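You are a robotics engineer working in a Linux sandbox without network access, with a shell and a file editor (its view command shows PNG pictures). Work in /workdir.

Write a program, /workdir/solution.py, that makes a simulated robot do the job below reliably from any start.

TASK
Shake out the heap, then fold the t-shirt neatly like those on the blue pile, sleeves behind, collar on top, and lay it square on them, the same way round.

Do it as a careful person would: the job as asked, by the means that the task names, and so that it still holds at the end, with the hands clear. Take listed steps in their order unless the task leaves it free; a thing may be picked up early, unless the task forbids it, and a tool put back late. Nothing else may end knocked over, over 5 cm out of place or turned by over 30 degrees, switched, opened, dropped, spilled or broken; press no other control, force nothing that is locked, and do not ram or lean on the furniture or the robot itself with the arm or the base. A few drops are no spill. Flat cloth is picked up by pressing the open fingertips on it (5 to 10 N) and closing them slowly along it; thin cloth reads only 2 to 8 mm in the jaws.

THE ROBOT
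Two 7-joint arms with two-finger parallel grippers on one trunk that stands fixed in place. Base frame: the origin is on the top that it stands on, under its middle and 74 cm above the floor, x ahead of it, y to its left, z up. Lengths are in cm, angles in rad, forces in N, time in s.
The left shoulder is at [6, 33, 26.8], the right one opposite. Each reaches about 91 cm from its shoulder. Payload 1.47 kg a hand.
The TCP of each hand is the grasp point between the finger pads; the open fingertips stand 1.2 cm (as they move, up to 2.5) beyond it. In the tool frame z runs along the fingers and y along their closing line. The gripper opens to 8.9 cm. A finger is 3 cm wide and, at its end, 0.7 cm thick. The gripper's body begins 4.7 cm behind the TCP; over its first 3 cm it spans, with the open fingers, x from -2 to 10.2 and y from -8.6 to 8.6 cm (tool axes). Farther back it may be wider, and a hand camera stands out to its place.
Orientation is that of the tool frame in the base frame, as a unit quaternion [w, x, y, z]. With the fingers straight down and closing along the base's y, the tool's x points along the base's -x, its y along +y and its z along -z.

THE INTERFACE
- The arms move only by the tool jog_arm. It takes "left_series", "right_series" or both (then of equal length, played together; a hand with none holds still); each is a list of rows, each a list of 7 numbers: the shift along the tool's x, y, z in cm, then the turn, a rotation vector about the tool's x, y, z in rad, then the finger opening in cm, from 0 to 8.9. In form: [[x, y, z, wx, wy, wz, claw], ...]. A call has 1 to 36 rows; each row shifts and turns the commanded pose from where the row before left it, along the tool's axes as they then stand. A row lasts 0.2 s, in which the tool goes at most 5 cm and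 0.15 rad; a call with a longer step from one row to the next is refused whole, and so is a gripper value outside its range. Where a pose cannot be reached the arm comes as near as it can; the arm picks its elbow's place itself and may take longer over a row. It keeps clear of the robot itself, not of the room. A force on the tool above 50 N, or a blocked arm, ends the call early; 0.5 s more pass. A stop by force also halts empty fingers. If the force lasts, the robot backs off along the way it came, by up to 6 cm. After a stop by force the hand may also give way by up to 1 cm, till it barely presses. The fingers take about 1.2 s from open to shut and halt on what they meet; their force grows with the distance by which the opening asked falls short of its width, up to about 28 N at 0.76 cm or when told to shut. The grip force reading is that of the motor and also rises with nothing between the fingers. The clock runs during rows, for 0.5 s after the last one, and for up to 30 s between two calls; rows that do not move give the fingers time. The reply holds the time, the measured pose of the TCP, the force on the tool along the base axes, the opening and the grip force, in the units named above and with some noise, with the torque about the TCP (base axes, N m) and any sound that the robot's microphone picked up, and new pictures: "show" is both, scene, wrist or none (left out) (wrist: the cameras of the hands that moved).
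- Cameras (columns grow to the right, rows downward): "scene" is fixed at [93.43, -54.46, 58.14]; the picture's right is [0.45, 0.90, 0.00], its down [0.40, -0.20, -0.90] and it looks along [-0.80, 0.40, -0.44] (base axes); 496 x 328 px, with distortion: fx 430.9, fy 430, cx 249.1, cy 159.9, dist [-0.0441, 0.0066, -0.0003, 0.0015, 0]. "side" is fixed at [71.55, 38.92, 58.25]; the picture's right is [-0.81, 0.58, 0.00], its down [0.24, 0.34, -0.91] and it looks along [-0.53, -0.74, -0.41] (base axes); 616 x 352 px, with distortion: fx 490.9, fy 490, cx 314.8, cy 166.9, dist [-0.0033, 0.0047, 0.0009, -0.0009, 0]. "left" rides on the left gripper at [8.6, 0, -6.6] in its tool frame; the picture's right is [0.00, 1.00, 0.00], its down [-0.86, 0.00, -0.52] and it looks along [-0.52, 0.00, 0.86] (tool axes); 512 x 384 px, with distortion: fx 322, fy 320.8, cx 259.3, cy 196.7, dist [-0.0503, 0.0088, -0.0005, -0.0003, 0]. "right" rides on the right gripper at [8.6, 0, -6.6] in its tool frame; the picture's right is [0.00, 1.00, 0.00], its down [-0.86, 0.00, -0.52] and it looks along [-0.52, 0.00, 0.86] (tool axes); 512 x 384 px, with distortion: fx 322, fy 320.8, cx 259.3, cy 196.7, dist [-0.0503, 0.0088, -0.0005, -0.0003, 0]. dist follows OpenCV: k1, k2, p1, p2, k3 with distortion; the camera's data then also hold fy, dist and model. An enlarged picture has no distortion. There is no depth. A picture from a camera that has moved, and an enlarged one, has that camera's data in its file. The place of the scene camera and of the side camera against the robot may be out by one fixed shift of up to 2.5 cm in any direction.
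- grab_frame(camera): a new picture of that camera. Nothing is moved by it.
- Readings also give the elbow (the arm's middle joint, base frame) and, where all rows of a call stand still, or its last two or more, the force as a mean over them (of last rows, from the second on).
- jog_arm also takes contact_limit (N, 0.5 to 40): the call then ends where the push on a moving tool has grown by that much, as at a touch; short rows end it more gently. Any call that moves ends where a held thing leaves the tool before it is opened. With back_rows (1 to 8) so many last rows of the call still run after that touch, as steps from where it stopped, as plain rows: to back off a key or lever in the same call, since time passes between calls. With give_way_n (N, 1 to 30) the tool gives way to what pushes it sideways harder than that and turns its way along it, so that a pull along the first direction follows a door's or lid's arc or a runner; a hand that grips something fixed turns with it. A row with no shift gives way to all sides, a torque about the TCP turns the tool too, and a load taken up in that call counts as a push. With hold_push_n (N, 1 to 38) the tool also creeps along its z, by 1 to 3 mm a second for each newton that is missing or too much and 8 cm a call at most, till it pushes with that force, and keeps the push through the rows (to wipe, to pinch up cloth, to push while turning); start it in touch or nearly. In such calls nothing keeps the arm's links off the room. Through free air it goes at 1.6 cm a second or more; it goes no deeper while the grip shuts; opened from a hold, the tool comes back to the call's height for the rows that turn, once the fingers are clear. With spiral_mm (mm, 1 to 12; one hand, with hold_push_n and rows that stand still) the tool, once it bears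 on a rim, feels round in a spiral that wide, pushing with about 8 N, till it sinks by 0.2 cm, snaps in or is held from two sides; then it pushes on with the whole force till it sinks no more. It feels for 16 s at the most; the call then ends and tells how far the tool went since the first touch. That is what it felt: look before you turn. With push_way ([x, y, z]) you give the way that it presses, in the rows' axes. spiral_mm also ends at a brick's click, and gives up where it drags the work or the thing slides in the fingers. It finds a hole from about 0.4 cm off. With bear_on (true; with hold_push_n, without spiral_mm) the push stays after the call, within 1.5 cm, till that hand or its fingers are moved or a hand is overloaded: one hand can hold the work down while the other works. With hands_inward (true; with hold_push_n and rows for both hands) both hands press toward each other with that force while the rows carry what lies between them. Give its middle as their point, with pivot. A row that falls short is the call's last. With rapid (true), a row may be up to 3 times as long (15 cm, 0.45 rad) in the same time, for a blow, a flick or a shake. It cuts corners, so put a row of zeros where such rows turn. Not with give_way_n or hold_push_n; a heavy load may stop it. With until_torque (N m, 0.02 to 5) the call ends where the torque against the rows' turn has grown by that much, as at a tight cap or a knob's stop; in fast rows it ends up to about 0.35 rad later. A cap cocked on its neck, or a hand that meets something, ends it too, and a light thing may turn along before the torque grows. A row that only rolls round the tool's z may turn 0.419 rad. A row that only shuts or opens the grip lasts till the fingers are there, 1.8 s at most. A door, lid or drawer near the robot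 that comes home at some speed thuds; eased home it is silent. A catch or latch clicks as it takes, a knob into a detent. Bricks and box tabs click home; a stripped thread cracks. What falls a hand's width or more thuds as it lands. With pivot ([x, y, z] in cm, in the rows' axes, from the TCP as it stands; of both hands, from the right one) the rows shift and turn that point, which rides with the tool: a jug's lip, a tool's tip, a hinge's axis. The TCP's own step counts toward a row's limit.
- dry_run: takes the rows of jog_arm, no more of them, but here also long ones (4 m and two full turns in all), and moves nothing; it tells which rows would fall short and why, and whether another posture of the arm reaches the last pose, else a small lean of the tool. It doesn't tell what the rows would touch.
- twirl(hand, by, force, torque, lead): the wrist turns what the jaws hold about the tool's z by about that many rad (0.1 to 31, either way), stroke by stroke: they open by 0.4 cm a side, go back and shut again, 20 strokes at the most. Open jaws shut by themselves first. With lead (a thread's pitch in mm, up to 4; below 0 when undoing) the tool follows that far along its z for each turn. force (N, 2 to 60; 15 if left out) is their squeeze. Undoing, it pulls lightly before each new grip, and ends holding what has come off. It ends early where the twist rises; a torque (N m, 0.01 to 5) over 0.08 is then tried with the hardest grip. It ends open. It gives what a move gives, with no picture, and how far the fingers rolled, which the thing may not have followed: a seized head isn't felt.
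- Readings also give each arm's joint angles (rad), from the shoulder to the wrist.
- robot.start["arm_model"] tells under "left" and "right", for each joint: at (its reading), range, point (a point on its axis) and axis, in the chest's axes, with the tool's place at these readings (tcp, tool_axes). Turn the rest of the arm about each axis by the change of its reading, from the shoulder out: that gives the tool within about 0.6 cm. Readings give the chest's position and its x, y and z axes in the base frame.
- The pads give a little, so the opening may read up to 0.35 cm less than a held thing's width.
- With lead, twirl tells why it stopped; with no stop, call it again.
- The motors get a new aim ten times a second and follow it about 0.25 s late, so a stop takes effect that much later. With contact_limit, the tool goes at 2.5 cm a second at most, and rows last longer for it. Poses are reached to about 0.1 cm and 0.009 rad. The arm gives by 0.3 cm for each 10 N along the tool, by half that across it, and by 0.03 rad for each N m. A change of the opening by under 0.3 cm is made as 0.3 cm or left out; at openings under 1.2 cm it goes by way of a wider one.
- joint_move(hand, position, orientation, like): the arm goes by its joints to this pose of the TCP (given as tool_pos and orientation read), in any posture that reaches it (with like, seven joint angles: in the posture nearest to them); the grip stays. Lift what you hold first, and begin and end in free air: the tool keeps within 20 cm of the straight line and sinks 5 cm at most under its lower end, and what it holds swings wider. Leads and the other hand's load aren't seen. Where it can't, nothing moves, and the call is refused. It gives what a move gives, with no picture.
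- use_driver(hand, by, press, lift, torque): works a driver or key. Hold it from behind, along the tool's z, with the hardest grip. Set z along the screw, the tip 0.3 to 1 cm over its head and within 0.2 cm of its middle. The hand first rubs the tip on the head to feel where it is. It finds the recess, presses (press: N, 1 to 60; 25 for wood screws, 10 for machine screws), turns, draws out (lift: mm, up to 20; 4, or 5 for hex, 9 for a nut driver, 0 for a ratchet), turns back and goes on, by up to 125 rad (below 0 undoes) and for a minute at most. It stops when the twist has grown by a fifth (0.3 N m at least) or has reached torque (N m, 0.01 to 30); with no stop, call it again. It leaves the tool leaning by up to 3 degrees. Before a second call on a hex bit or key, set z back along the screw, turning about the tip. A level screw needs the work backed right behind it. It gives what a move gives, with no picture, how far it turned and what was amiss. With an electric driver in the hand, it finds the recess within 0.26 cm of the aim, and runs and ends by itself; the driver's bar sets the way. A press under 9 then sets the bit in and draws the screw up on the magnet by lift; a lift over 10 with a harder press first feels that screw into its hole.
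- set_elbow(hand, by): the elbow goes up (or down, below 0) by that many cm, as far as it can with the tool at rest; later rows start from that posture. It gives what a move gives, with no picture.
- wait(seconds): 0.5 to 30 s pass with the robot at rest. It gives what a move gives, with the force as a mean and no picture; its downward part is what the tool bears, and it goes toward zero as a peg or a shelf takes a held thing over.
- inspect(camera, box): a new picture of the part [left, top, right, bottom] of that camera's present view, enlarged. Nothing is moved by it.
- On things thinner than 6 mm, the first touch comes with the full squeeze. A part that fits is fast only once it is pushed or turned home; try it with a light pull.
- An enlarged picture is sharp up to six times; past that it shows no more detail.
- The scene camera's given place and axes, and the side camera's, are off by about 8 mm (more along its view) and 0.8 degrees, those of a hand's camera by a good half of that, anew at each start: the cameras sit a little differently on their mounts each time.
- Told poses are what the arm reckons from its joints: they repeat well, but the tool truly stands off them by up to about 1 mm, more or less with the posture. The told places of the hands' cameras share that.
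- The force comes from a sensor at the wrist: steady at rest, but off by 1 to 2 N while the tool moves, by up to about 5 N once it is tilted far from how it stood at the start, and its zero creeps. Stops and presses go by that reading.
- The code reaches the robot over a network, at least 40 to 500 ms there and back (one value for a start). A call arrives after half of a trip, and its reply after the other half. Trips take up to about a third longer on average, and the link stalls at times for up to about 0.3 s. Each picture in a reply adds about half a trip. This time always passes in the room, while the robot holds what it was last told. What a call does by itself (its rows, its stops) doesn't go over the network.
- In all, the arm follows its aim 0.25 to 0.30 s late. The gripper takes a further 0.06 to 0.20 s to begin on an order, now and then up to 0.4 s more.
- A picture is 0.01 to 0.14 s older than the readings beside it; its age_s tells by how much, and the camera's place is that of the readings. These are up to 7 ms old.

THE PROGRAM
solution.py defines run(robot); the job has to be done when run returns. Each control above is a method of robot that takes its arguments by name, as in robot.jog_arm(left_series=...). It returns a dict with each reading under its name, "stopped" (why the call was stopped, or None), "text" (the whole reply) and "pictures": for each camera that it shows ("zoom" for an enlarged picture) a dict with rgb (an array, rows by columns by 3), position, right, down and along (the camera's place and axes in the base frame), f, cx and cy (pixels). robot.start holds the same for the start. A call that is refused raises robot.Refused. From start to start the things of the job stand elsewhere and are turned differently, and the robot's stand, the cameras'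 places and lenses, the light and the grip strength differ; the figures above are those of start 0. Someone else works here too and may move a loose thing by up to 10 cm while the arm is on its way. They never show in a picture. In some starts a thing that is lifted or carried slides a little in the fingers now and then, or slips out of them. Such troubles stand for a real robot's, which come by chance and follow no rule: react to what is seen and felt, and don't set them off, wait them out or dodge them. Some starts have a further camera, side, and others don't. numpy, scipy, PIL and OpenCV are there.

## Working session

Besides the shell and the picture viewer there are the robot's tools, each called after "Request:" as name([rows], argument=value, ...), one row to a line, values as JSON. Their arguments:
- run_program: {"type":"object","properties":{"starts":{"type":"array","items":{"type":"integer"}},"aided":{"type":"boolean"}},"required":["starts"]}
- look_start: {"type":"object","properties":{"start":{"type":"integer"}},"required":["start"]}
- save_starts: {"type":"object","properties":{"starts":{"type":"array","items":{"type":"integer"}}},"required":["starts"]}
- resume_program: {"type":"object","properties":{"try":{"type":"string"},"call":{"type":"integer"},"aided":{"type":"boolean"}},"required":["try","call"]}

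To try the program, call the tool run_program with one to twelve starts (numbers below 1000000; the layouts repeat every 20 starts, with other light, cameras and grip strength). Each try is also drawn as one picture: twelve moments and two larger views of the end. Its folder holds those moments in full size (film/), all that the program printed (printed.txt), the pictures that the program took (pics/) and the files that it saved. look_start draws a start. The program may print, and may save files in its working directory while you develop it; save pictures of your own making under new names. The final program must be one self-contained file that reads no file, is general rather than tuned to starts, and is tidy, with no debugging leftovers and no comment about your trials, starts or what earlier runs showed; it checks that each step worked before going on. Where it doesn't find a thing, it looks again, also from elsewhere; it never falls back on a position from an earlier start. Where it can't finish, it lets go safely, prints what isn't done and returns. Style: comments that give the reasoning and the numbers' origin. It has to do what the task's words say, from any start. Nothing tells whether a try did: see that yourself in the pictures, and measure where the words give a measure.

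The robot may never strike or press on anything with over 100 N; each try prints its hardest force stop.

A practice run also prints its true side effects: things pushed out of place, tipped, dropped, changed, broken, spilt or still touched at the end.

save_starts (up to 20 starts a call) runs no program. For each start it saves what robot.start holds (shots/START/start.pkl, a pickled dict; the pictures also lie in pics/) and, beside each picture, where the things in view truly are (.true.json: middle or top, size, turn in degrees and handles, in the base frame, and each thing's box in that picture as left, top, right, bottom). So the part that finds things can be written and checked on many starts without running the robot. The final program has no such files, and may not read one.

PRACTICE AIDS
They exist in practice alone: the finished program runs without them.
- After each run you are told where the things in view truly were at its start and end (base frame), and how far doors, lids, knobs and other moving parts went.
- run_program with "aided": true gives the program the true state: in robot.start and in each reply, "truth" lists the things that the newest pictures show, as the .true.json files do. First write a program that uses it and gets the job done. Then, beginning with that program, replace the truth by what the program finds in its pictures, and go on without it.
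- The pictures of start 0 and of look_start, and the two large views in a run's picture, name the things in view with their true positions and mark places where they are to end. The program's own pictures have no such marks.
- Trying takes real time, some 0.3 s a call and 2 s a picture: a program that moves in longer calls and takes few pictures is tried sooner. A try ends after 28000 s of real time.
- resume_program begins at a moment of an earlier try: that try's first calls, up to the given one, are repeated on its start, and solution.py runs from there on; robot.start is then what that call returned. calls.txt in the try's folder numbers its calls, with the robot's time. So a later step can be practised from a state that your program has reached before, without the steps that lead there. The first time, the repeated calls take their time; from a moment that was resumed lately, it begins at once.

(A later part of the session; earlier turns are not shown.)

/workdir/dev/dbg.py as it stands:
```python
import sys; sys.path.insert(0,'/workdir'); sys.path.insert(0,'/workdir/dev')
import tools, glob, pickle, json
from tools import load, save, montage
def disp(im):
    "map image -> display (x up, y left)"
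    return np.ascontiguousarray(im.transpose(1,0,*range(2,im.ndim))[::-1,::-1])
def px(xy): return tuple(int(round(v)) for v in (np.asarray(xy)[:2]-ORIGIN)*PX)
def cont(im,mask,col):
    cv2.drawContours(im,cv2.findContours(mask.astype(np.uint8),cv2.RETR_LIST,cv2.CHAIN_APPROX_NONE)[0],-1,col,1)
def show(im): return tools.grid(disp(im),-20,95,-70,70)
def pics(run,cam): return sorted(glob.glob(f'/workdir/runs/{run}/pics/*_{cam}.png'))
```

```bash
cd /workdir/dev; cat m/2_see.py m/3_plan.py; cat tail.py; cat mk
```

```text
PX = 4.0
ORIGIN = np.array([-20.0, -70.0])
GRID = np.stack(np.meshgrid(ORIGIN[0] + np.arange(460) / PX, ORIGIN[1] + np.arange(560) / PX), -1)


def project(pic, P):
    d = np.asarray(P, float) - pic["position"]
    depth = np.maximum(d @ pic["along"], 1e-3)
    x, y = np.clip(d @ pic["right"] / depth, -1.6, 1.6), np.clip(d @ pic["down"] / depth, -1.6, 1.6)
    k1, k2, p1, p2, k3 = pic.get("dist", np.zeros(5))
    r2 = x * x + y * y
    g = 1 + r2 * (k1 + r2 * (k2 + r2 * k3))
    return np.stack([pic["cx"] + pic["f"] * (x * g + 2 * p1 * x * y + p2 * (r2 + 2 * x * x)),
                     pic["cy"] + pic.get("fy", pic["f"]) * (y * g + p1 * (r2 + 2 * y * y) + 2 * p2 * x * y)], -1)


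def disc(radius):
    n = 2 * int(round(radius * PX)) + 1
    return cv2.getStructuringElement(cv2.MORPH_ELLIPSE, (n, n))


def opened(mask, radius):
    return cv2.morphologyEx(mask.astype(np.uint8), cv2.MORPH_OPEN, disc(radius)) > 0


def grown(mask, radius):
    return cv2.dilate(mask.astype(np.uint8), disc(radius)) > 0


def depth_in(mask):
    """Signed distance to the mask's border in cm, positive inside."""
    m = mask.astype(np.uint8)
    return (cv2.distanceTransform(m, cv2.DIST_L2, 5) - cv2.distanceTransform(1 - m, cv2.DIST_L2, 5)) / PX


def sample(field, xy):
    ij = (np.asarray(xy, float)[..., :2] - ORIGIN) * PX
    values = ndimage.map_coordinates(field.astype(np.float32), ij.reshape(-1, 2).T[::-1], order=1, mode="nearest")
    return values.reshape(ij.shape[:-1])


def blobs(mask, least=20.0):
    n, lab, stats, _ = cv2.connectedComponentsWithStats(mask.astype(np.uint8))
    order = sorted(range(1, n), key=lambda i: -stats[i, 4])
    return [ndimage.binary_fill_holes(lab == i) for i in order if stats[i, 4] >= least * PX * PX]


def outline(mask):
    found, _ = cv2.findContours(mask.astype(np.uint8), cv2.RETR_EXTERNAL, cv2.CHAIN_APPROX_NONE)
    return max(found, key=cv2.contourArea)[:, 0] / PX + ORIGIN


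def hull(points):
    mask = np.zeros(GRID.shape[:2], np.uint8)
    corners = cv2.convexHull(np.asarray(points, np.float32))[:, 0]
    cv2.fillPoly(mask, [np.round((corners - ORIGIN) * PX * 16).astype(np.int32)], 1, shift=4)
    return mask > 0


class TopView:
    """A hand camera's picture redrawn as seen straight from above, for things at height z."""

    def __init__(self, pic, z):
        self.pic, self.z = pic, z
        rgb = pic["rgb"]
        c = cv2.GaussianBlur(rgb.astype(np.float32), (0, 0), 0.7)
        clear = np.ones(rgb.shape[:2], np.uint8)
        for side in (1, -1):
            box = np.array([(x, side * y, z) for x in (-1.5, 1.5) for y in (4.45, 7.0) for z in (-3.5, 1.2)]) - CAM_AT
            ahead = box @ [-np.sin(CAM_TILT), 0, np.cos(CAM_TILT)]
            below = box @ [-np.cos(CAM_TILT), 0, -np.sin(CAM_TILT)]
            finger = np.c_[pic["cx"] + pic["f"] * box[:, 1] / ahead, pic["cy"] + pic["f"] * below / ahead]
            cv2.fillConvexPoly(clear, cv2.convexHull(finger.astype(np.int32)), 0)
        clear = cv2.erode(clear, np.ones((29, 29), np.uint8))
        uv = project(pic, lift3(GRID, z)).astype(np.float32)
        self.rgb, self.tint, clear = (cv2.remap(im, uv[..., 0], uv[..., 1], cv2.INTER_LINEAR) for im in
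                                      (rgb, (c[..., 2] - c[..., 0]) / (c.sum(-1) + 30), clear.astype(np.float32)))
        self.seen = clear > 0.99
        self.blue = (self.tint > 0.11) & self.seen

    def shown_at(self, xy, z):
        """Where a point at another height appears in this view."""
        eye = self.pic["position"]
        return eye[:2] + (xy - eye[:2]) * (eye[2] - self.z) / (eye[2] - z)


def table_top(views):
    """The table: pale and colourless, or covered with blue cloth, where the floor is brown."""
    pale = np.any([v.seen & ((v.tint > -0.085) & (v.rgb.max(-1) > 110) | v.blue) for v in views], 0)
    floor = np.any([v.seen & (v.tint < -0.11) for v in views], 0)
    tops = blobs(opened(pale & ~floor, 1.5), 1000)
    if not tops:
        raise Trouble("the table is not in view")
    return hull(outline(tops[0]))


def tip_way(mask, tip):
    return unit(tip - GRID[mask & (np.linalg.norm(GRID - tip, axis=-1) < 6)].mean(0))


def tips(mask):
    """The points of the outline that stick out of the cloth's bulk, the farthest first."""
    bulk = opened(mask, min(6.0, 0.7 * depth_in(mask).max()))
    edge = outline(mask)
    out = -sample(depth_in(bulk), edge)
    peaks = np.flatnonzero(out == ndimage.maximum_filter1d(out, int(12 * PX), mode="wrap"))
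    return edge[peaks[np.argsort(-out[peaks])]]


NECK = 64.0
FOLD = 29.8
HALF = 14.2
LAID = 27.0
FOLDED_TOP = [(0, 64.4), (4, 64.8), (7.3, 66.2), (9, 65.0), (11, 64.3), (14, 63.4), (17, 62.3), (20, 61.1)]


def top_edge(shape, half):
    u = np.arange(-half, half + 0.1, 0.5)
    return np.c_[u, np.interp(np.abs(u), *np.transpose(shape))]


def edge(a, b):
    return np.linspace(a, b, int(np.hypot(*np.subtract(a, b))) + 1)


PILE = np.vstack([top_edge(FOLDED_TOP, 13.0), edge((13.85, 62), (13.85, 32)), edge((12, 30.8), (-12, 30.8)),
                  edge((-13.85, 32), (-13.85, 62))])


class Place:
    """Where the shirt's pattern lies: the back of its neck, and the way from hem to collar. It may hold many at once."""

    def __init__(self, neck, collar):
        self.neck, self.collar = np.asarray(neck, float), collar
        self.up = heading(collar)
        self.across = heading(collar - np.pi / 2)

    def __call__(self, u, v):
        return self.neck + u * self.across + (v - NECK) * self.up

    def of(self, points):
        return np.array([self(u, v) for u, v in points])

    def beyond(self, left, s):
        return self(left * np.sign(self.across[..., 1:]), NECK - s)


def best_place(cost, xs, ys, collars):
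    x, y, a = np.meshgrid(xs, ys, collars, indexing="ij")
    places = Place(np.c_[x.ravel(), y.ravel()], a.ravel())
    costs = cost(places)
    i = np.argmin(costs)
    return Place(places.neck[i], places.collar[i]), float(costs[i])


def fit(mask, unsure, points, guess, play=10.0, turn=0.3):
    """The place near guess at which the pattern's points lie best on the mask's border, and their mean miss."""
    miss = np.where(unsure, 0.7, np.minimum(np.abs(depth_in(mask)), 2.0))
    steps = np.linspace(-1, 1, 21)
    for scale in (1.0, 0.15):
        guess, cost = best_place(lambda q: sample(miss, q.of(points)).mean(0), guess.neck[0] + scale * play * steps,
                                 guess.neck[1] + scale * play * steps, guess.collar + scale * turn * steps)
    return guess, cost


def straight_edge(cloth, q, least=25.0):
    """The straight edge of the cloth near q, as a place at its middle, and its half length."""
    u, s = np.arange(-32, 32.1, 0.5), np.arange(-12, 14, 0.1)
    covered = sample(cloth, q(u[:, None, None], NECK - s[:, None])) > 0.5
    begins = np.where(covered.any(1), s[covered.argmax(1)], 99.0)
    lines = [(a, b) for a in s[5::2] for b in np.arange(-0.25, 0.25, 0.01)]
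    a, b = min(lines, key=lambda line: np.minimum(np.abs(begins - line[0] - line[1] * u), 1.0).sum())
    on_line = u[np.abs(begins - a - b * u) < 1.0]
    if len(on_line) < 2 * least:
        raise Trouble("the cloth does not lie with a straight edge")
    middle = (on_line[0] + on_line[-1]) / 2
    return Place(q(middle, NECK - a - b * middle), q.collar - np.arctan(b)), (on_line[-1] - on_line[0]) / 2


def near_edge(cloth, q):
    """The outline on q's side, from the cloth's corner on the robot's left to that on its right."""
    parts = blobs(cloth & hull([q.beyond(u, s) for u in (-36, 36) for s in (-16, 18)]), 150)
    if not parts:
        raise Trouble("the cloth did not land where it was laid")
    rim = outline(parts[0])
    left, right = (np.argmax(rim @ (q.beyond(s, -1) - q.neck)) for s in (1, -1))
    rim = np.roll(rim, -left, axis=0)
    right = (right - left) % len(rim)
    return max((rim[:right + 1], rim[right:][::-1]), key=lambda part: part.mean(0) @ q.up)


def neckline(view, q):
    """How clearly the front's low neckline shows near q, and where the neck then lies."""
    u, v = np.meshgrid(np.arange(-16, 16, 0.125), np.arange(48, 70, 0.125), indexing="ij")
    at = project(view.pic, lift3(q(u[..., None], v[..., None]), view.z)).astype(np.float32)
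    light = np.log(cv2.remap(view.pic["rgb"][..., 2].astype(np.float32), at[..., 0], at[..., 1], cv2.INTER_LINEAR) + 5)
    dark = cv2.GaussianBlur(light, (0, 0), 6) - cv2.GaussianBlur(light, (0, 0), 1.5)
    du, dv, bend, x = np.meshgrid(np.arange(-4, 4.1, 0.25), np.arange(-4, 3.1, 0.25), np.arange(0.08, 0.135, 0.01),
                                  np.arange(-6, 6.1, 0.25), indexing="ij")
    along = ndimage.map_coordinates(dark, [(x + du + 16) * 8, (56.8 + dv + bend * x * x - 48) * 8], order=1)
    clear = np.percentile(along, 25, axis=-1)
    best = np.unravel_index(np.argmax(clear), clear.shape)
    return float(clear[best]), np.array([du[best][0], dv[best][0]])


def short(have, want):
    return np.maximum(want - have, 0.0) ** 2


class Desk:
    """The table and the pile on it, and the best place on it for each step."""

    def __init__(self, table, pile, top):
        stands = np.linalg.norm(GRID, axis=-1) < 5.5
        for h in HANDS:
            stands |= distance(h, GRID) < 7.0
        self.table, self.pile, self.top = table, pile, top
        self.inside = depth_in(table)
        self.off_stands = -depth_in(stands)
        self.off_pile = -depth_in(hull(pile.of(PILE)))
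        self.free = np.minimum(np.minimum(self.off_pile, self.inside + 0.5), self.off_stands - 3.0)
        self.level = np.maximum(self.free, -self.off_pile)

    def floor(self, p, margin=0.0):
        return self.top if sample(self.off_pile, p) < margin else 0.0

    def pile_in(self, view):
        rim = self.pile.of(PILE)
        return grown(hull(np.vstack([view.shown_at(rim, 0.0), view.shown_at(rim, self.top)])), 1.5)

    def bare(self, p, room):
        return short(sample(self.free, p), room)

    def borne(self, p):
        return 0.3 * short(sample(self.inside, p), 0.0) + short(sample(self.off_stands, p), 2.0)

    @staticmethod
    def low(h, p, least=24.0, most=67.0):
        return (short(distance(h, p), least) + short(most, distance(h, p))
                + short(np.linalg.norm(p, axis=-1), 22.0) + short(p[..., 0], 16.0))

    def high(self, h, p, least=24.0, most=62.0):
        room = np.maximum(np.interp(self.pile.up[1], [0.1, 0.6], [28.0, 12.0]), 0.5 * p[..., 0] - 4.0)
        return 0.3 * (short(distance(h, p), least) + short(most, distance(h, p)) + 3 * short(p[..., 0], 17.0)
                      + 3 * short(np.linalg.norm(p, axis=-1), 26.0)
                      + (h == "left") * (0.5 * short(room, p[..., 1]) + short(distance(h, p), 27.0)))

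    @staticmethod
    def choose(cost, middle, most):
        return best_place(lambda q: cost(q) + 0.005 * (np.degrees(q.collar) - middle) ** 2, np.arange(0, 56.0),
                          np.arange(-45, 21.0), np.radians(np.arange(middle - most, middle + most + 1, 4)))[0]

    def for_tip(self, holder):
        def cost(q):
            start, end = q.beyond(0, -4), q.beyond(SIDE[holder] * 17, 26)
            pointing = ((SHOULDER[holder][:2] - start) * q.up).sum(-1) / np.maximum(distance(holder, start), 1.0)
            return (self.bare(q.neck, 13.0) + self.bare(q.beyond(0, 14), 8.0) + self.borne(end) + 400 * short(pointing, 0.45)
                    + self.low(OTHER[holder], q.neck, 28, 58) + self.high(holder, start, 28, 56) + self.high(holder, end, 30, 66)
                    + 3 * short(start[:, 0], 30.0) + short(-q.neck[:, 1], 4.0))
        return self.choose(cost, 180, 40)

    def for_holding(self):
        def cost(q):
            return short(q.neck[:, 0], 30.0) + sum(
                self.high(h, q.beyond(s * 38, 0), 28, 46) + 0.3 * self.bare(q.beyond(s * 13, 0), 8.0) for h, s in SIDE.items())
        return self.choose(cost, 180, 16)

    def laying(self, q, hands, ends, dropping):
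        return self.borne(q.beyond(0, 18)) + sum(
            self.high(h, q.beyond(hands[h], -3), 20) + 0.5 * self.high(h, q.beyond(hands[h], 16), 20, 72)
            + (self.low(h, q.beyond(ends[h], LAID)) + 0.5 * short(sample(self.inside, q.beyond(ends[h], LAID)), 6.0)
               if h in dropping else self.high(h, q.beyond(ends[h], LAID - 2), 20, 72)) for h in HANDS)

    def for_corner(self, hands, ends, taker):
        def cost(q):
            return (self.bare(q.neck, 11.0) + self.bare(q.beyond(0, 8), 8.0) + short(sample(self.off_pile, q.neck), 12.0)
                    + sum(self.low(h, q.neck, 26, 62) for h in HANDS) + self.laying(q, hands, ends, [taker]))
        return self.choose(cost, 180, 32)

    def for_hem(self, hands, ends):
        def cost(q):
            return self.laying(q, hands, ends, HANDS) + self.bare(q.neck, 10.0) + sum(
                3 * self.bare(q.beyond(s * 21, 2), 6.0) + 2 * self.low(h, q.beyond(s * 21, 0), 24)
                + self.borne(q.beyond(s * 21, 16)) for h, s in SIDE.items())
        return self.choose(cost, 180, 28)

    def for_fold_line(self):
        def cost(q):
            return sum(
                3 * short(sample(self.level, q.beyond(s * 19, NECK - FOLD)), 5.0) + self.low(h, q.beyond(s * 19, NECK - FOLD))
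                + self.high(h, q.beyond(s * 22, 16), 19) + self.low(h, q.beyond(s * 22, NECK - 4), 24, 72)
                + self.borne(q.beyond(s * 22, 18)) + 0.1 * short(sample(self.inside, q.beyond(s * 15, NECK)), -5.0)
                for h, s in SIDE.items())
        return self.choose(cost, 180, 48)

    def for_cross_fold(self, near):
        def cost(q):
            a, b = q(-HALF, 56), q(-HALF, FOLD + 2)
            c = self.bare(a, 8.0) + self.bare(b, 8.0) + self.low(near, a, 26) + self.low(OTHER[near], b, 26)
            c = c + self.bare(q(-20, FOLD), 3.0) + self.bare(q(0, FOLD), 3.0) + self.bare(q(14, 63), 3.0) + self.borne(q(0, 68))
            for h, s in SIDE.items():
                c = c + 0.4 * self.high(h, q(s * 21, 66), 20) + self.low(h, q(s * 21, FOLD - 3), 24, 70)
                c = c + self.borne(q(s * 24, 60)) + self.borne(q(s * 24, FOLD)) + 0.3 * self.borne(q(s * 33, 52))
            return c
        return self.choose(cost, np.clip(np.degrees(self.pile.collar) % 360, 150, 210), 20)


import time, traceback
_w0 = time.time(); _job = [None]
def say(*a):
    j = _job[0]; r = j.last
    with open("log.txt", "a") as f:
        print("[t %.1f w %.0f]" % (r["t"], time.time() - _w0), *a, "|", *["%s %s o%.2f" % (h[0], np.round(j.pos(h)).astype(int).tolist(), r[h + "_opening"]) for h in HANDS], "q3", *[round(r[h + "_joint angles"][2], 1) for h in HANDS], [l[:150] for l in r.get("text", "").split("\n") if "out of reach" in l or "clear" in l] if "Start" in str(a[0]) else "", file=f)
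def _snap(self, h):
    r = self.robot.grab_frame(camera=h); self.shots = getattr(self, "shots", 0) + 1
    for t in r.get("truth", []):
        if t["name"] == "blue t-shirt":
            say("T", h[0], t["own_corners"], t["neck"], t["lies_open"], t["top_z"])
    return r["pictures"][h]
Arms.snap = _snap
def _traced(name):
    f = getattr(Job, name)
    def g(self, *a, **k):
        out = f(self, *a, **k)
        say("-", name, out if isinstance(out, bool) else "")
        if name in SCENE: self.robot.grab_frame(camera="scene")
        return out
    setattr(Job, name, g)
SCENE = ("lay_on_pile", "check")
for _n in ("cross_fold", "lay_on_pile", "check"):
    _traced(_n)
_pinch = Job.pinch
def _pn(self, spots, part, *a, **k):
    out = _pinch(self, spots, part, *a, **k); say("pinched", part, *["%.2f" % self.last[h + "_opening"] for h in spots]); return out
Job.pinch = _pn
_go = Arms.go
def _capped(self, *a, **k):
    if self.last["t"] > CAP: raise RuntimeError("dev time cap")
    return _go(self, *a, **k)
Arms.go = _capped
_glide = Arms.glide
def _gl(self, aims):
    _glide(self, aims)
Arms.glide = _gl
CAP = 340
def DEBUG(self, h):
    self.snap(h)
def run(robot):
    _job[0] = j = Job(robot)
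    try:
        j.work()
    except Exception:
        say("CRASH", "cap" if j.last["t"] > CAP else traceback.format_exc()[-500:])
#!/bin/bash
cd /workdir/dev; cat m/*.py > main.py; cat main.py "$@" > ../solution.py
```

```bash
cd /workdir/dev; ./mk tail.py; cp -r m m_025; python3 -c "import ast;ast.parse(open('../solution.py').read())"
```

```text
(no output)
```

Request:
run_program(starts=[2,9,14,0,15,5], aided=true)

```text
start 2: the program ran to its end; ended at 277 s after 90 calls; force stops 0; side effects: none; picture: runs/025_start2/film.png
truly, at the start (base frame, cm): blue t-shirt middle [47.7, -9.5, 4.4], its own corners (two of the hem, then the upper outer ends) [[57.1, -8.4, 0.5], [46.7, -11.5, 0.2], [55.4, 3.5, 1.2], [54.7, -15.4, 0.1]], the middle of its top edge [36.5, -6.6, 0.4], 12% lying open; folded blue t-shirt middle [35.0, 27.3, 2.9], turned 88.0 degrees; folded blue t-shirt middle [33.3, 27.2, 0.9], turned 86.0 degrees
truly, at the end (base frame, cm): blue t-shirt middle [36.2, 27.4, 5.1], its own corners (two of the hem, then the upper outer ends) [[25.9, 30.2, 4.5], [18.4, 38.0, 4.0], [32.7, 25.3, 4.0], [31.6, 32.0, 5.1]], the middle of its top edge [19.2, 28.9, 4.3], 27% lying open; folded blue t-shirt middle [35.0, 27.3, 2.9], turned 88.0 degrees; folded blue t-shirt middle [33.3, 27.2, 0.9], turned 86.0 degrees

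start 9: the program ran to its end; ended at 279 s after 89 calls; force stops 0; side effects: none; picture: runs/025_start9/film.png
truly, at the start (base frame, cm): blue t-shirt middle [34.1, -31.6, 4.4], its own corners (two of the hem, then the upper outer ends) [[42.2, -36.5, 0.5], [32.1, -32.5, 0.2], [48.2, -26.1, 1.2], [36.0, -40.5, 0.1]], the middle of its top edge [27.1, -22.3, 0.4], 12% lying open; folded blue t-shirt middle [55.9, -2.3, 2.9], turned 47.0 degrees; folded blue t-shirt middle [54.3, -1.6, 0.9], turned 45.0 degrees
truly, at the end (base frame, cm): blue t-shirt middle [56.8, -4.4, 5.2], its own corners (two of the hem, then the upper outer ends) [[45.4, 1.4, 4.1], [49.8, 6.7, 4.9], [48.9, -2.7, 4.0], [56.4, 1.4, 5.4]], the middle of its top edge [43.5, 9.0, 4.1], 28% lying open; folded blue t-shirt middle [55.9, -2.3, 2.9], turned 47.0 degrees; folded blue t-shirt middle [54.3, -1.6, 0.9], turned 45.0 degrees

start 14: the program ran to its end; ended at 342 s after 97 calls; force stops 0; side effects: none; picture: runs/025_start14/film.png
truly, at the start (base frame, cm): blue t-shirt middle [40.0, -33.3, 4.4], its own corners (two of the hem, then the upper outer ends) [[48.4, -37.8, 0.4], [38.1, -34.3, 0.2], [53.9, -27.0, 1.2], [42.4, -42.1, 0.1]], the middle of its top edge [32.6, -24.5, 0.4], 12% lying open; folded blue t-shirt middle [59.2, 1.3, 2.9], turned 50.0 degrees; folded blue t-shirt middle [57.4, 1.6, 0.9], turned 47.0 degrees
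truly, at the end (base frame, cm): blue t-shirt middle [38.6, -17.0, 2.0], its own corners (two of the hem, then the upper outer ends) [[45.6, -35.1, 2.4], [64.8, 1.1, 4.5], [35.2, 0.7, 0.1], [26.5, -30.4, 2.0]], the middle of its top edge [28.4, -24.6, 0.2], 41% lying open; folded blue t-shirt middle [59.1, 1.3, 2.9], turned 50.0 degrees; folded blue t-shirt middle [57.4, 1.6, 0.9], turned 47.0 degrees

start 0: the program ran to its end; ended at 285 s after 89 calls; force stops 0; side effects: none; picture: runs/025_start0/film.png
truly, at the start (base frame, cm): blue t-shirt middle [33.0, -25.4, 4.4], its own corners (two of the hem, then the upper outer ends) [[40.4, -31.2, 0.5], [30.9, -26.1, 0.2], [47.7, -21.5, 1.2], [33.9, -34.5, 0.1]], the middle of its top edge [27.1, -15.4, 0.4], 12% lying open; folded blue t-shirt middle [56.6, 3.1, 2.9], turned 46.0 degrees; folded blue t-shirt middle [55.0, 3.9, 0.9], turned 44.0 degrees
truly, at the end (base frame, cm): blue t-shirt middle [58.3, 0.7, 5.3], its own corners (two of the hem, then the upper outer ends) [[49.1, 5.7, 6.0], [51.9, 11.1, 4.5], [51.6, 2.9, 4.0], [57.3, 8.0, 4.8]], the middle of its top edge [45.9, 15.4, 4.1], 28% lying open; folded blue t-shirt middle [56.6, 3.1, 2.9], turned 46.0 degrees; folded blue t-shirt middle [55.0, 3.9, 0.9], turned 44.0 degrees

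start 15: the program ran to its end; ended at 290 s after 90 calls; force stops 0; side effects: none; picture: runs/025_start15/film.png
truly, at the start (base frame, cm): blue t-shirt middle [38.9, -9.9, 4.4], its own corners (two of the hem, then the upper outer ends) [[47.8, -6.6, 0.4], [38.3, -12.0, 0.2], [43.3, 4.6, 1.2], [47.1, -13.9, 0.1]], the middle of its top edge [27.3, -9.6, 0.4], 12% lying open; folded blue t-shirt middle [39.9, 26.9, 2.9], turned 86.0 degrees; folded blue t-shirt middle [38.3, 27.1, 0.9], turned 83.0 degrees
truly, at the end (base frame, cm): blue t-shirt middle [41.4, 27.8, 5.2], its own corners (two of the hem, then the upper outer ends) [[29.5, 31.5, 4.1], [25.1, 38.4, 4.1], [38.1, 25.2, 4.1], [36.8, 33.9, 5.2]], the middle of its top edge [24.8, 29.6, 4.4], 27% lying open; folded blue t-shirt middle [39.9, 26.8, 2.9], turned 86.0 degrees; folded blue t-shirt middle [38.3, 27.1, 0.9], turned 83.0 degrees

start 5: the program ran to its end; ended at 341 s after 98 calls; force stops 0; side effects: cook tee is still touched; picture: runs/025_start5/film.png
truly, at the start (base frame, cm): blue t-shirt middle [51.7, -10.5, 4.4], its own corners (two of the hem, then the upper outer ends) [[61.1, -9.5, 0.4], [50.6, -12.4, 0.2], [59.5, 2.5, 1.2], [58.6, -16.3, 0.1]], the middle of its top edge [40.5, -7.4, 0.4], 12% lying open; folded blue t-shirt middle [36.1, 28.3, 2.9], turned 94.0 degrees; folded blue t-shirt middle [34.6, 27.4, 0.9], turned 91.0 degrees
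truly, at the end (base frame, cm): blue t-shirt middle [46.1, -13.4, 2.5], its own corners (two of the hem, then the upper outer ends) [[53.0, -37.9, 15.3], [30.1, -15.5, 0.8], [61.5, -14.5, 3.6], [24.5, -13.1, 0.1]], the middle of its top edge [39.8, 2.9, 2.3], 33% lying open; folded blue t-shirt middle [34.6, 27.4, 0.9], turned 91.0 degrees; folded blue t-shirt middle [36.1, 28.3, 2.9], turned 94.0 degrees
```

```bash
cd /workdir; W=170 ./lg 025 2 9 14 0 15 5 | cut -c1-190; cd dev; python3 pk.py 025:2 025:9 025:0 025:15
```

```text
== 2
19 pile [34.4 27.2] 88.1 3.91 0.41;24 heap tip left [53.8 5.2] [53. 3.5];33 pinched sleeve 0.55;52 corner right [34. -14.] [30.8 -10. ] [33. -9.5];61 pinched hem 0.49;76 span 79.6;94 corner 
== 9
18 pile [55.1 -2.8] 47.6 3.91 0.37;24 heap tip left [47.5 -23.8] [45.8 -24.8];34 pinched sleeve 0.57;52 corner right [33. -21.] [29.8 -15. ] [32. -15.2];61 pinched hem 0.51;74 span 70.8;92 c
== 14
23 pile [58.6 1.2] 49.3 3.84 0.47;30 heap tip left [53.2 -25. ] [51.5 -26. ];41 pinched sleeve 0.40;60 corner right [34. -18.] [36.2 -27.5] [38.5 -27.2];71 pinched hem 0.65;85 span 71.7;87 S
== 0
19 pile [56.3 2.9] 45.0 3.87 0.71;24 heap tip left [47.5 -20. ] [45.5 -20.5];34 pinched sleeve 0.55;53 corner right [34. -19.] [33.8 -15. ] [35.8 -14.2];68 pinched hem 0.35;82 span 77.1;102 
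== 15
19 pile [39.8 27.3] 85.3 3.89 0.38;24 heap tip left [41.8 6.2] [41.2 4.2];33 pinched sleeve 0.54;54 corner right [34. -14.] [27.5 -11. ] [29.8 -11. ];63 pinched hem 0.37;78 span 76.1;97 corn
== 5
20 pile [36. 27.7] 93.5 3.86 0.35;26 untwist left;28 heap tip left [57.8 3.5] [56.8 1.8];38 pinched sleeve 0.66;59 corner right [34. -14.] [31.5 -7.5] [33.8 -7.8];69 pinched hem 0.35;81 span
```

View /workdir/v/o.jpg

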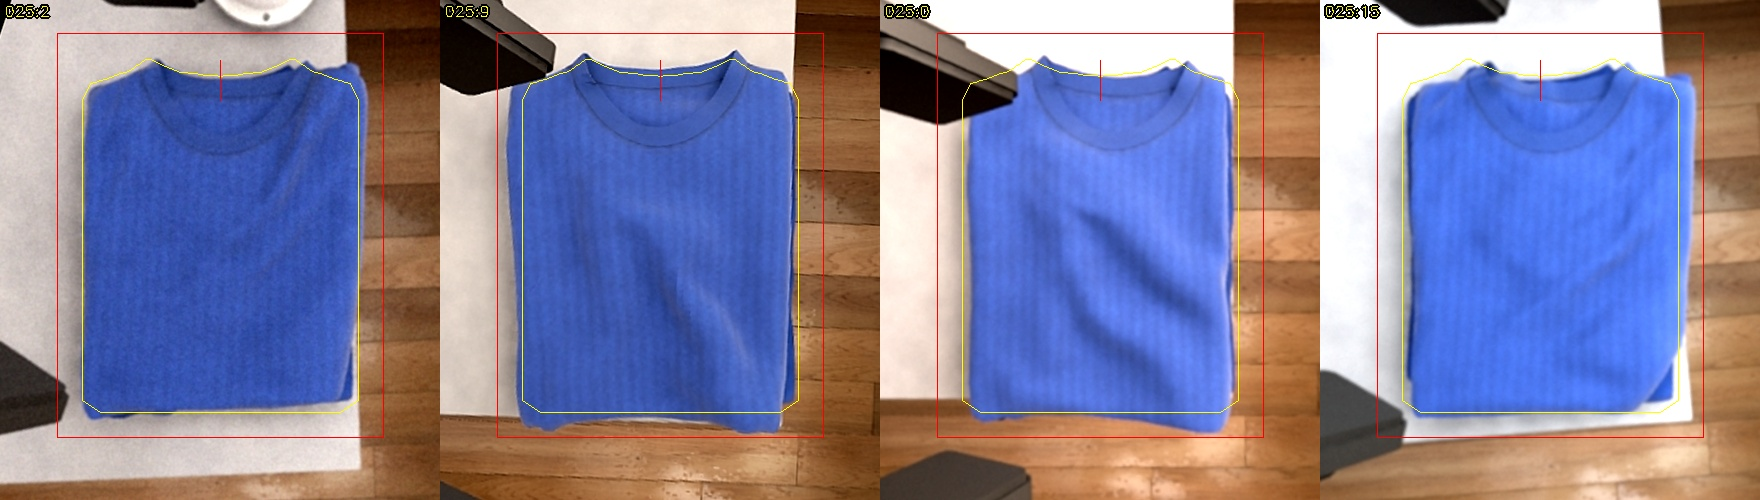

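```bash
cd /workdir; ./lg 025 2 9 14 0 15 5
```

```text
== 2
19 pile [34.4 27.2] 88.1 3.91 0.41;24 heap tip left [53.8 5.2] [53. 3.5];33 pinched sleeve 0.55;52 corner right [34. -14.] [30.8 -10. ] [33. -9.5];61 pinched hem 0.49;76 span 79.6;94 corner right [30.6 -24.2] [24.2 -23. ] [26. -21.8];107 pinched sleeve 0.35;119 span 69.2;137 edge [30. -14.] 180 [33.2 -14.8] 181 47.0 1.9;143 untwist left;156 pinched hem 0.35 0.41;163 span 45.3;178 fold line [7. -11.] 180 [array([41.2, 9.5]),array([41.5,-31.5])] [-9,-9];194 pinched body 0.43;206 pinched body 0.35;229 - cross_fold;234 pile again [34.7 27. ] 87.4 0.57;237 crossed [24.5 0.8] 182.9 186.1 0.33 fold 30.6 (0.035707827657461166,array([0.,0.]));249 pinched body 0.75 0.75;256 carried;266 - lay_on_pile;273 final 0.032 [0.25 -0.25] out 1.4;276 beyond 0.2;276 - check;
== 9
18 pile [55.1 -2.8] 47.6 3.91 0.37;24 heap tip left [47.5 -23.8] [45.8 -24.8];34 pinched sleeve 0.57;52 corner right [33. -21.] [29.8 -15. ] [32. -15.2];61 pinched hem 0.51;74 span 70.8;92 corner right [32. -28.] [25.2 -23.5] [27.2 -22.5];105 pinched sleeve 0.36;117 span 63.9;135 edge [27. -15.] 188 [29.6 -11.4] 187 45.6 2.5;152 pinched hem 0.45 0.33;159 span 42.4;173 fold line [9. -10.] 188 [array([40.9,15.2]),array([46.6,-25.4])] [-7,-3];189 pinched body 0.33;206 pinched body 0.36;228 - cross_fold;234 pile again [55.1 -2.6] 47.4 0.61;236 crossed [25.4 -2.8] 146.4 148.9 0.38 fold 28.2 (0.038663387298583984,array([-0.5 , 0.25]));248 pinched body 0.69 0.51;254 carried;264 - lay_on_pile;272 untwist left;274 final 0.040 [-0.25 0.5 ] out 1.9;278 beyond 1.9;278 - check;
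== 14
23 pile [58.6 1.2] 49.3 3.84 0.47;30 heap tip left [53.2 -25. ] [51.5 -26. ];41 pinched sleeve 0.40;60 corner right [34. -18.] [36.2 -27.5] [38.5 -27.2];71 pinched hem 0.65;85 span 71.7;87 Starting again: stopped in row 3 (left hand): the arm was blocked (forearm on something outside); the commanded pose is now the measured one | l [30,2,57] o0.40 r [30,-70,56] o0.49 q3 -0.1 -0.6 [];112 corner right [34. -18.] [34. -23.2] [36.2 -23.2];123 pinched hem 0.32;136 span 67.1;156 corner right [31.1 -26.4] [26.8 -35.8] [28.5 -34.2];171 pinched sleeve 0.43;184 span 65.6;205 edge [28. -17.] 184 [27.8 -15.2] 187 43.8 0.9;233 pinched hem 0.40 0.56;241 span 42.3;257 fold line [15. -10.] 180 [array([49.8,10.5]),array([49.4,-30.5])] [-1,-8];273 pinched body 0.32;286 pinched body 0.29;312 - cross_fold;318 untwist left;320 pile again [58.3 1.2] 49.3 0.61;324 crossed [27.5 -8.2] 160.4 163.6 0.69 fold 34.2 (0.007940836250782013,array([-3. ,-3.75]));324 Starting again: the shoulders do not lie flat | l [36,-17,42] o8.87 r [36,-53,42] o8.87 q3 -0.1 -0.7 [];341 heap tip right [19.2 -17.5] [20.8 -18.8];341 CRASH cap | l [52,22,36] o8.87 r [30,-16,43] o8.87 q3 -0.8 0.1 ;
== 0
19 pile [56.3 2.9] 45.0 3.87 0.71;24 heap tip left [47.5 -20. ] [45.5 -20.5];34 pinched sleeve 0.55;53 corner right [34. -19.] [33.8 -15. ] [35.8 -14.2];68 pinched hem 0.35;82 span 77.1;102 corner right [28.1 -22.4] [24.8 -17.2] [26.8 -16.5];111 pinched sleeve 0.47;123 span 64.4;141 edge [27. -13.] 188 [32.2 -11.9] 190 45.4 2.2;163 pinched hem 0.35 0.45;171 span 44.5;185 fold line [12. -11.] 196 [array([39.9,18.3]),array([51.6,-21. ])] [-7,-4];198 pinched body 0.40;210 pinched body 0.35;234 - cross_fold;240 pile again [55.5 3.3] 45.4 0.61;243 crossed [24.2 0.2] 151.3 154.0 0.35 fold 29.0 (0.026375483721494675,array([0.25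,0. ]));254 pinched body 0.72 0.65;261 carried;272 - lay_on_pile;281 final 0.033 [1.5 0.25] out 1.8;284 beyond 1.9;284 - check;
== 15
19 pile [39.8 27.3] 85.3 3.89 0.38;24 heap tip left [41.8 6.2] [41.2 4.2];33 pinched sleeve 0.54;54 corner right [34. -14.] [27.5 -11. ] [29.8 -11. ];63 pinched hem 0.37;78 span 76.1;97 corner right [30.6 -22.2] [24.2 -18.8] [26.2 -17.8];107 pinched sleeve 0.37;118 span 65.9;136 edge [30. -14.] 180 [33.9 -13.8] 180 46.0 2.1;143 untwist left;165 pinched hem 0.44 0.44;173 span 44.2;187 fold line [7. -11.] 180 [array([41. , 9.5]),array([41.1,-31.5])] [-10,-10];199 pinched body 0.41;215 pinched body 0.37;240 - cross_fold;246 pile again [39.9 27.1] 85.0 0.58;249 crossed [25.7 4.8] 175.7 176.4 0.4 fold 30.7 (0.034277793020009995,array([0.25,0. ]));261 pinched body 0.68 0.65;268 carried;278 - lay_on_pile;285 final 0.031 [0.75 0. ] out 1.6;289 beyond 0.0;289 - check;
== 5
20 pile [36. 27.7] 93.5 3.86 0.35;26 untwist left;28 heap tip left [57.8 3.5] [56.8 1.8];38 pinched sleeve 0.66;59 corner right [34. -14.] [31.5 -7.5] [33.8 -7.8];69 pinched hem 0.35;81 span 67.1;100 corner right [34. -26.] [28.8 -22.8] [30.5 -21.5];109 pinched sleeve 0.47;120 span 62.0;140 edge [31. -14.] 180 [34.2 -11.4] 179 45.8 1.7;165 pinched hem 0.31 0.43;173 span 45.5;176 Starting again: the hands do not hold the two ends of the hem | l [30,2,67] o0.27 r [30,-43,68] o0.39 q3 -0.1 -0.3 [];197 corner right [34. -14.] [27.8 -7.8] [30. -8.];211 pinched body 0.35;223 span 65.7;241 corner right [29. -11.] [29.8 -6.5] [31.8 -7.2];251 pinched hem 0.51;259 span 39.9;262 Starting again: the hands do not hold the two ends of the hem | l [30,0,68] o0.27 r [30,-40,68] o0.43 q3 0.2 -0.2 [];286 corner left [34. -17.] [31.8 -10.5] [34. -10.8];297 pinched body 0.43;310 span 71.0;331 corner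 left [31.8 -14.1] [22. -14.8] [23.8 -13.5];340 pinched hem 0.47;340 CRASH cap | l [24,-14,3] o0.47 r [53,-40,18] o0.35 q3 -0.5 -1.1 ;
```

```bash
cd /workdir; cat lg; cat dev/pk.py; cat dev/sn.py; python3 tl.py 025 14 5
```

```text
#!/bin/bash
# lg RUN STARTS... : compact log (T=1 keeps truth lines)
r=$1; shift
for s in "$@"; do echo == $s; sed -E 's/^\[t ([0-9]+)\.[0-9] w [0-9]+\] /\1 /; s/, /,/g; s/\[ +/[/g; s/ +/ /g' /workdir/runs/${r}_start$s/log.txt | ( [ -n "$T" ] && cat || grep -v '^[0-9]* T ' ) | ( [ -n "$P" ] && cat || sed -E '/Starting|CRASH/!s/ \|.*//' ) | cut -c1-${W:-200} | ( [ -n "$T$P" ] && cat || ( tr '\n' ';' ; echo ) ); done
exec(open('/workdir/dev/sn.py').read().split("if __name__")[0])
# pk.py RUN:S ... : last package picture, in the pile's frame, with the pile's outline and +-2.5 cm
def pile_of(run,s):
    m=re.search(r'\] pile \[\s*(\S+)\s+(\S+?)\s*\] (\S+) (\S+)',open(f'/workdir/runs/{run}_start{s}/log.txt').read())
    x,y,a,top=map(float,m.groups()); a=np.radians(a+90); return Place(np.array([x,y])+15*heading(a),a),top
ims=[];labs=[]
for arg in sys.argv[1:]:
    run,s=arg.split(':'); q,top=pile_of(run,s)
    T=[float(m[1]) for m in re.finditer(r'\[t ([\d.]+) w \d+\] final',open(f'/workdir/runs/{run}_start{s}/log.txt').read())]
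    for t in T:
        f=[f for tt,f,C in snaps(run,s) if abs(tt-t)<0.3][0]; p=load(f)
        u,v=np.meshgrid(np.arange(-22,22,0.1),np.arange(72,22,-0.1))
        at=project(p,lift3(q(u[...,None],v[...,None]),top+1.5)).astype(np.float32)
        im=cv2.remap(p['rgb'],at[...,0],at[...,1],cv2.INTER_CUBIC); im=np.clip((im.astype(float)-30)*1.35,0,255).astype(np.uint8)
        P=lambda a:np.round(np.c_[(a[:,0]+22)*10,(72-a[:,1])*10]).astype(np.int32)
        cv2.polylines(im,[P(PILE)],True,(255,255,0),1); cv2.line(im,(220,60),(220,100),(255,0,0),1)
        cv2.polylines(im,[P(np.array([(-16.3,28.3),(16.3,28.3),(16.3,68.7),(-16.3,68.7)]))],True,(255,0,0),1)
        ims.append(im); labs.append(arg)
save('/workdir/v/o.jpg',montage(ims,min(4,len(ims)),(440,500),labs))
exec(open('/workdir/dev/main.py').read()); exec(open('/workdir/dev/dbg.py').read())
import re,ast
def snaps(run,s):
    F=sorted(pics(f'{run}_start{s}','left')+pics(f'{run}_start{s}','right'))[2:]; out=[]
    for l in open(f'/workdir/runs/{run}_start{s}/log.txt'):
        m=re.match(r'\[t ([\d.]+) w \d+\] T (\w) (\[\[.*?\]\]) (\[.*?\]) .*\| l (\[.*?\]) o(\S+) r (\[.*?\]) o(\S+)',l)
        if m: out.append((float(m[1]),m[2],np.array(ast.literal_eval(m[3])+[ast.literal_eval(m[4])])))
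    res=[];k=0
    for t,h,C in out:
        while k<len(F) and not F[k].split('_')[-1].startswith(h): k+=1
        res.append((t,F[k],C)); k+=1
    return res
def marked(f,C):
    p=load(f); im=p['rgb'].copy()
    for n,c in zip(['H0','H1','S0','S1','N'],C):
        uv=project(p,c).astype(int); cv2.circle(im,tuple(map(int,uv)),4,(255,0,0),-1); cv2.putText(im,n,(int(uv[0])+5,int(uv[1])),0,.6,(255,255,0),2)
    return im
if __name__=='__main__':
    cols,w,run=int(sys.argv[1]),int(sys.argv[2]),sys.argv[3]; ims=[];labs=[]
    for a in sys.argv[4:]:
        s,ts=a.split(':'); S=snaps(run,s)
        for t in ts.split(','):
            lo,hi=(map(float,t.split('-')) if '-' in t else (float(t)-1.1,float(t)+1.1))
            for tt,f,C in S:
                if lo<=tt<=hi: ims.append(marked(f,C)); labs.append(f'{s} t{tt:.0f}')
    save('/workdir/v/o.jpg',montage(ims,cols,(w,w*3//4),labs))
== 14
61[l=S0/3] r->H0/1 71.7; FAIL(stopped in row 3 (left h)
 113[l=S0/3] r->H0/2 67.1; 157[l=S0/3] r->S1/2 65.6; 205[l=S0/3] 42.3; 261[r=H0/5] 277[l=H1/3] FAIL(the shoulders do not lie)

== 5
59[l=S0/4] r->H0/1 67.1; 101[l=S0/3] r->S1/3 62.0; 140[l=S0/4] 45.5; FAIL(the hands do not hold th)
 198[l=H1/5] r->N/8 65.7; 242[l=H1/6] r->H0/5 39.9; FAIL(the hands do not hold th)
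 287[r=H0/3] l->S0/5 71.0; 331[r=H0/3] l->S1/4
```

```bash
cd /workdir; P=1 T=1 W=230 ./lg 025 5 | sed -n '12,24p'; echo; P=1 T=1 W=230 ./lg 025 14 | sed -n '6,60p'; for s in 2 9 0 15; do P=1 ./lg 025 $s | grep -A1 "pinched hem .* .*  *|" | tail -2; done
```

```text
69 pinched hem 0.35 | l [60,3,43] o0.51 r [34,-8,3] o0.35 q3 -0.2 0.5 
81 span 67.1 | l [30,13,68] o0.51 r [30,-54,68] o0.35 q3 -0.3 -0.5 
100 T r [[63.8,-19.1,1.0],[38.6,-18.1,0.7],[56.7,16.4,15.1],[28.9,-19.8,0.1]] [38.6,12.8,1.0] 0.35 17.3 | l [57,18,18] o0.51 r [36,-25,37] o8.89 q3 -0.4 -0.2 
100 corner right [34. -26.] [28.8 -22.8] [30.5 -21.5] | l [57,18,18] o0.51 r [36,-25,37] o8.89 q3 -0.4 -0.2 
109 pinched sleeve 0.47 | l [57,18,18] o0.51 r [31,-21,3] o0.47 q3 -0.4 -0.4 
120 span 62.0 | l [30,11,68] o0.47 r [30,-51,68] o0.43 q3 -0.3 -0.4 
140 T r [[34.1,-32.3,0.4],[34.6,13.3,0.2],[55.7,0.8,29.1],[56.9,-32.7,4.2]] [55.3,-3.4,1.1] 0.36 31.4 | l [56,3,32] o0.47 r [32,-14,40] o8.89 q3 -0.5 -0.1 
140 edge [31. -14.] 180 [34.2 -11.4] 179 45.8 1.7 | l [56,3,32] o0.47 r [32,-14,40] o8.89 q3 -0.5 -0.1 
165 pinched hem 0.31 0.43 | l [37,9,3] o0.31 r [36,-31,3] o0.43 q3 -0.3 -1.6 
173 span 45.5 | l [30,2,67] o0.27 r [30,-43,68] o0.39 q3 -0.1 -0.3 
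176 Starting again: the hands do not hold the two ends of the hem | l [30,2,67] o0.27 r [30,-43,68] o0.39 q3 -0.1 -0.3 []
197 T r [[49.8,-18.9,4.1],[57.1,0.9,30.1],[48.5,-2.9,0.4],[34.5,-26.1,0.1]] [33.5,-13.0,0.7] 0.25 32.4 | l [60,3,34] o0.27 r [32,-15,36] o8.89 q3 -0.1 -0.4 
197 corner right [34. -14.] [27.8 -7.8] [30. -8.] | l [60,3,34] o0.27 r [32,-15,36] o8.89 q3 -0.1 -0.4 

30 T l [[48.4,-37.8,0.4],[38.1,-34.3,0.2],[53.9,-27.0,1.2],[42.4,-42.1,0.1]] [32.6,-24.5,0.4] 0.12 14.4 | l [46,-24,42] o8.87 r [36,-53,42] o8.87 q3 -0.1 -0.7 
30 heap tip left [53.2 -25. ] [51.5 -26. ] | l [46,-24,42] o8.87 r [36,-53,42] o8.87 q3 -0.1 -0.7 
41 pinched sleeve 0.40 | l [51,-26,3] o0.40 r [36,-53,42] o8.87 q3 -0.1 -0.7 
60 T r [[36.5,-27.3,0.6],[55.8,-16.2,2.6],[63.2,-3.8,41.6],[47.9,-13.5,0.1]] [64.2,-9.5,9.4] 0.19 42.3 | l [61,-3,43] o0.40 r [34,-18,36] o8.87 q3 -0.1 0.1 
60 corner right [34. -18.] [36.2 -27.5] [38.5 -27.2] | l [61,-3,43] o0.40 r [34,-18,36] o8.87 q3 -0.1 0.1 
71 pinched hem 0.65 | l [61,-3,43] o0.40 r [39,-27,3] o0.65 q3 -0.1 0.0 
85 span 71.7 | l [30,2,68] o0.40 r [30,-70,67] o0.49 q3 -0.1 -0.8 
87 Starting again: stopped in row 3 (left hand): the arm was blocked (forearm on something outside); the commanded pose is now the measured one | l [30,2,57] o0.40 r [30,-70,56] o0.49 q3 -0.1 -0.6 []
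112 T r [[35.1,-23.3,0.2],[50.7,-12.2,2.9],[63.4,-3.9,41.6],[43.4,-14.2,0.1]] [64.4,-7.7,8.0] 0.16 42.2 | l [61,-3,43] o0.36 r [34,-18,37] o8.87 q3 -0.1 0.2 
112 corner right [34. -18.] [34. -23.2] [36.2 -23.2] | l [61,-3,43] o0.36 r [34,-18,37] o8.87 q3 -0.1 0.2 
123 pinched hem 0.32 | l [61,-3,43] o0.36 r [37,-23,3] o0.32 q3 -0.1 0.5 
136 span 67.1 | l [30,0,68] o0.36 r [30,-67,68] o0.29 q3 0.0 -0.7 
156 T r [[54.4,-42.4,-1.4],[31.5,-17.2,0.2],[64.9,8.2,15.6],[27.3,-34.4,0.1]] [39.7,-0.3,4.0] 0.39 17.3 | l [65,10,18] o0.36 r [35,-25,37] o8.84 q3 -0.3 -0.0 
156 corner right [31.1 -26.4] [26.8 -35.8] [28.5 -34.2] | l [65,10,18] o0.36 r [35,-25,37] o8.84 q3 -0.3 -0.0 
171 pinched sleeve 0.43 | l [65,10,18] o0.36 r [29,-34,3] o0.43 q3 -0.3 -0.4 
184 span 65.6 | l [30,-1,68] o0.32 r [30,-67,68] o0.43 q3 -0.2 -0.7 
205 T r [[30.1,-36.8,0.7],[27.5,5.6,0.2],[51.9,-0.4,29.7],[59.7,-32.7,1.3]] [44.7,-7.5,5.1] 0.39 31.3 | l [52,2,32] o0.32 r [32,-17,40] o8.87 q3 -0.5 0.1 
205 edge [28. -17.] 184 [27.8 -15.2] 187 43.8 0.9 | l [52,2,32] o0.32 r [32,-17,40] o8.87 q3 -0.5 0.1 
233 pinched hem 0.40 0.56 | l [29,4,3] o0.40 r [33,-34,3] o0.56 q3 -0.1 -1.4 
241 span 42.3 | l [30,-13,68] o0.40 r [30,-55,68] o0.49 q3 0.1 -0.5 
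257 fold line [15. -10.] 180 [array([49.8,10.5]),array([49.4,-30.5])] [-1,-8] | l [75,10,8] o0.40 r [75,-31,5] o0.49 q3 -0.3 -0.6 
260 T l [[73.2,-33.2,1.5],[63.4,9.5,14.7],[31.9,15.7,0.8],[32.2,-32.2,1.0]] [33.1,-7.0,0.2] 0.54 16.7 | l [67,10,19] o3.96 r [75,-30,5] o0.49 q3 -0.2 -0.6 
273 pinched body 0.32 | l [50,10,7] o0.32 r [74,-30,5] o0.40 q3 -0.3 -0.6 
276 T r [[62.6,-30.9,12.7],[49.9,9.5,4.3],[31.9,15.7,0.8],[32.2,-32.2,1.0]] [33.1,-7.0,0.2] 0.46 13.5 | l [50,11,7] o0.32 r [67,-30,15] o4.00 q3 -0.3 -0.7 
286 pinched body 0.29 | l [50,11,7] o0.32 r [50,-30,3] o0.29 q3 -0.3 -0.8 
312 - cross_fold | l [66,2,19] o4.00 r [47,-38,15] o4.00 q3 -0.3 -1.0 
318 untwist left | l [57,-2,42] o8.87 r [36,-53,42] o8.87 q3 -1.1 -0.7 
320 T l [[45.6,-35.1,2.4],[64.8,1.1,4.5],[35.2,0.7,0.1],[26.5,-30.4,2.0]] [28.4,-24.6,0.2] 0.41 7.7 | l [57,-2,42] o8.87 r [36,-53,42] o8.87 q3 -0.2 -0.7 
320 pile again [58.3 1.2] 49.3 0.61 | l [57,-2,42] o8.87 r [36,-53,42] o8.87 q3 -0.2 -0.7 
324 T l [[45.6,-35.1,2.4],[64.8,1.1,4.5],[35.2,0.7,0.1],[26.5,-30.4,2.0]] [28.4,-24.6,0.2] 0.41 7.7 | l [36,-17,42] o8.87 r [36,-53,42] o8.87 q3 -0.1 -0.7 
324 crossed [27.5 -8.2] 160.4 163.6 0.69 fold 34.2 (0.007940836250782013,array([-3. ,-3.75])) | l [36,-17,42] o8.87 r [36,-53,42] o8.87 q3 -0.1 -0.7 
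324 Starting again: the shoulders do not lie flat | l [36,-17,42] o8.87 r [36,-53,42] o8.87 q3 -0.1 -0.7 []
333 T l [[45.6,-35.1,2.4],[64.8,1.1,4.5],[35.2,0.7,0.1],[26.5,-30.4,2.0]] [28.4,-24.6,0.2] 0.41 7.7 | l [43,8,52] o8.87 r [40,-30,56] o8.87 q3 -0.7 -0.0 
333 T r [[45.6,-35.1,2.4],[64.8,1.1,4.5],[35.2,0.7,0.1],[26.5,-30.4,2.0]] [28.4,-24.6,0.2] 0.41 7.7 | l [43,8,52] o8.87 r [40,-30,56] o8.87 q3 -0.7 -0.0 
341 T r [[45.6,-35.1,2.4],[64.8,1.1,4.5],[35.2,0.7,0.1],[26.5,-30.4,2.0]] [28.4,-24.6,0.2] 0.41 7.7 | l [52,22,36] o8.87 r [30,-16,43] o8.87 q3 -0.8 0.1 
341 heap tip right [19.2 -17.5] [20.8 -18.8] | l [52,22,36] o8.87 r [30,-16,43] o8.87 q3 -0.8 0.1 
341 CRASH cap | l [52,22,36] o8.87 r [30,-16,43] o8.87 q3 -0.8 0.1 
156 pinched hem 0.35 0.41 | l [36,6,3] o0.35 r [36,-35,3] o0.41 q3 -0.3 -1.6 
163 span 45.3 | l [31,3,68] o0.35 r [31,-42,68] o0.41 q3 -0.1 -0.3 
152 pinched hem 0.45 0.33 | l [30,8,3] o0.45 r [35,-31,3] o0.33 q3 -0.2 -1.5 
159 span 42.4 | l [30,-12,67] o0.45 r [30,-54,68] o0.33 q3 0.1 -0.4 
163 pinched hem 0.35 0.45 | l [32,8,3] o0.35 r [38,-31,3] o0.45 q3 -0.2 -1.6 
171 span 44.5 | l [30,-4,67] o0.35 r [30,-49,68] o0.40 q3 0.0 -0.4 
165 pinched hem 0.44 0.44 | l [37,6,3] o0.44 r [37,-34,3] o0.44 q3 0.1 -1.6 
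173 span 44.2 | l [31,3,68] o0.41 r [31,-41,68] o0.41 q3 0.2 -0.3 
```

```bash
cd /workdir/dev; python3 sn.py 4 480 025 14:205,261,277,320,324 5:140 9:236 0:243
```

```text
(no output)
```

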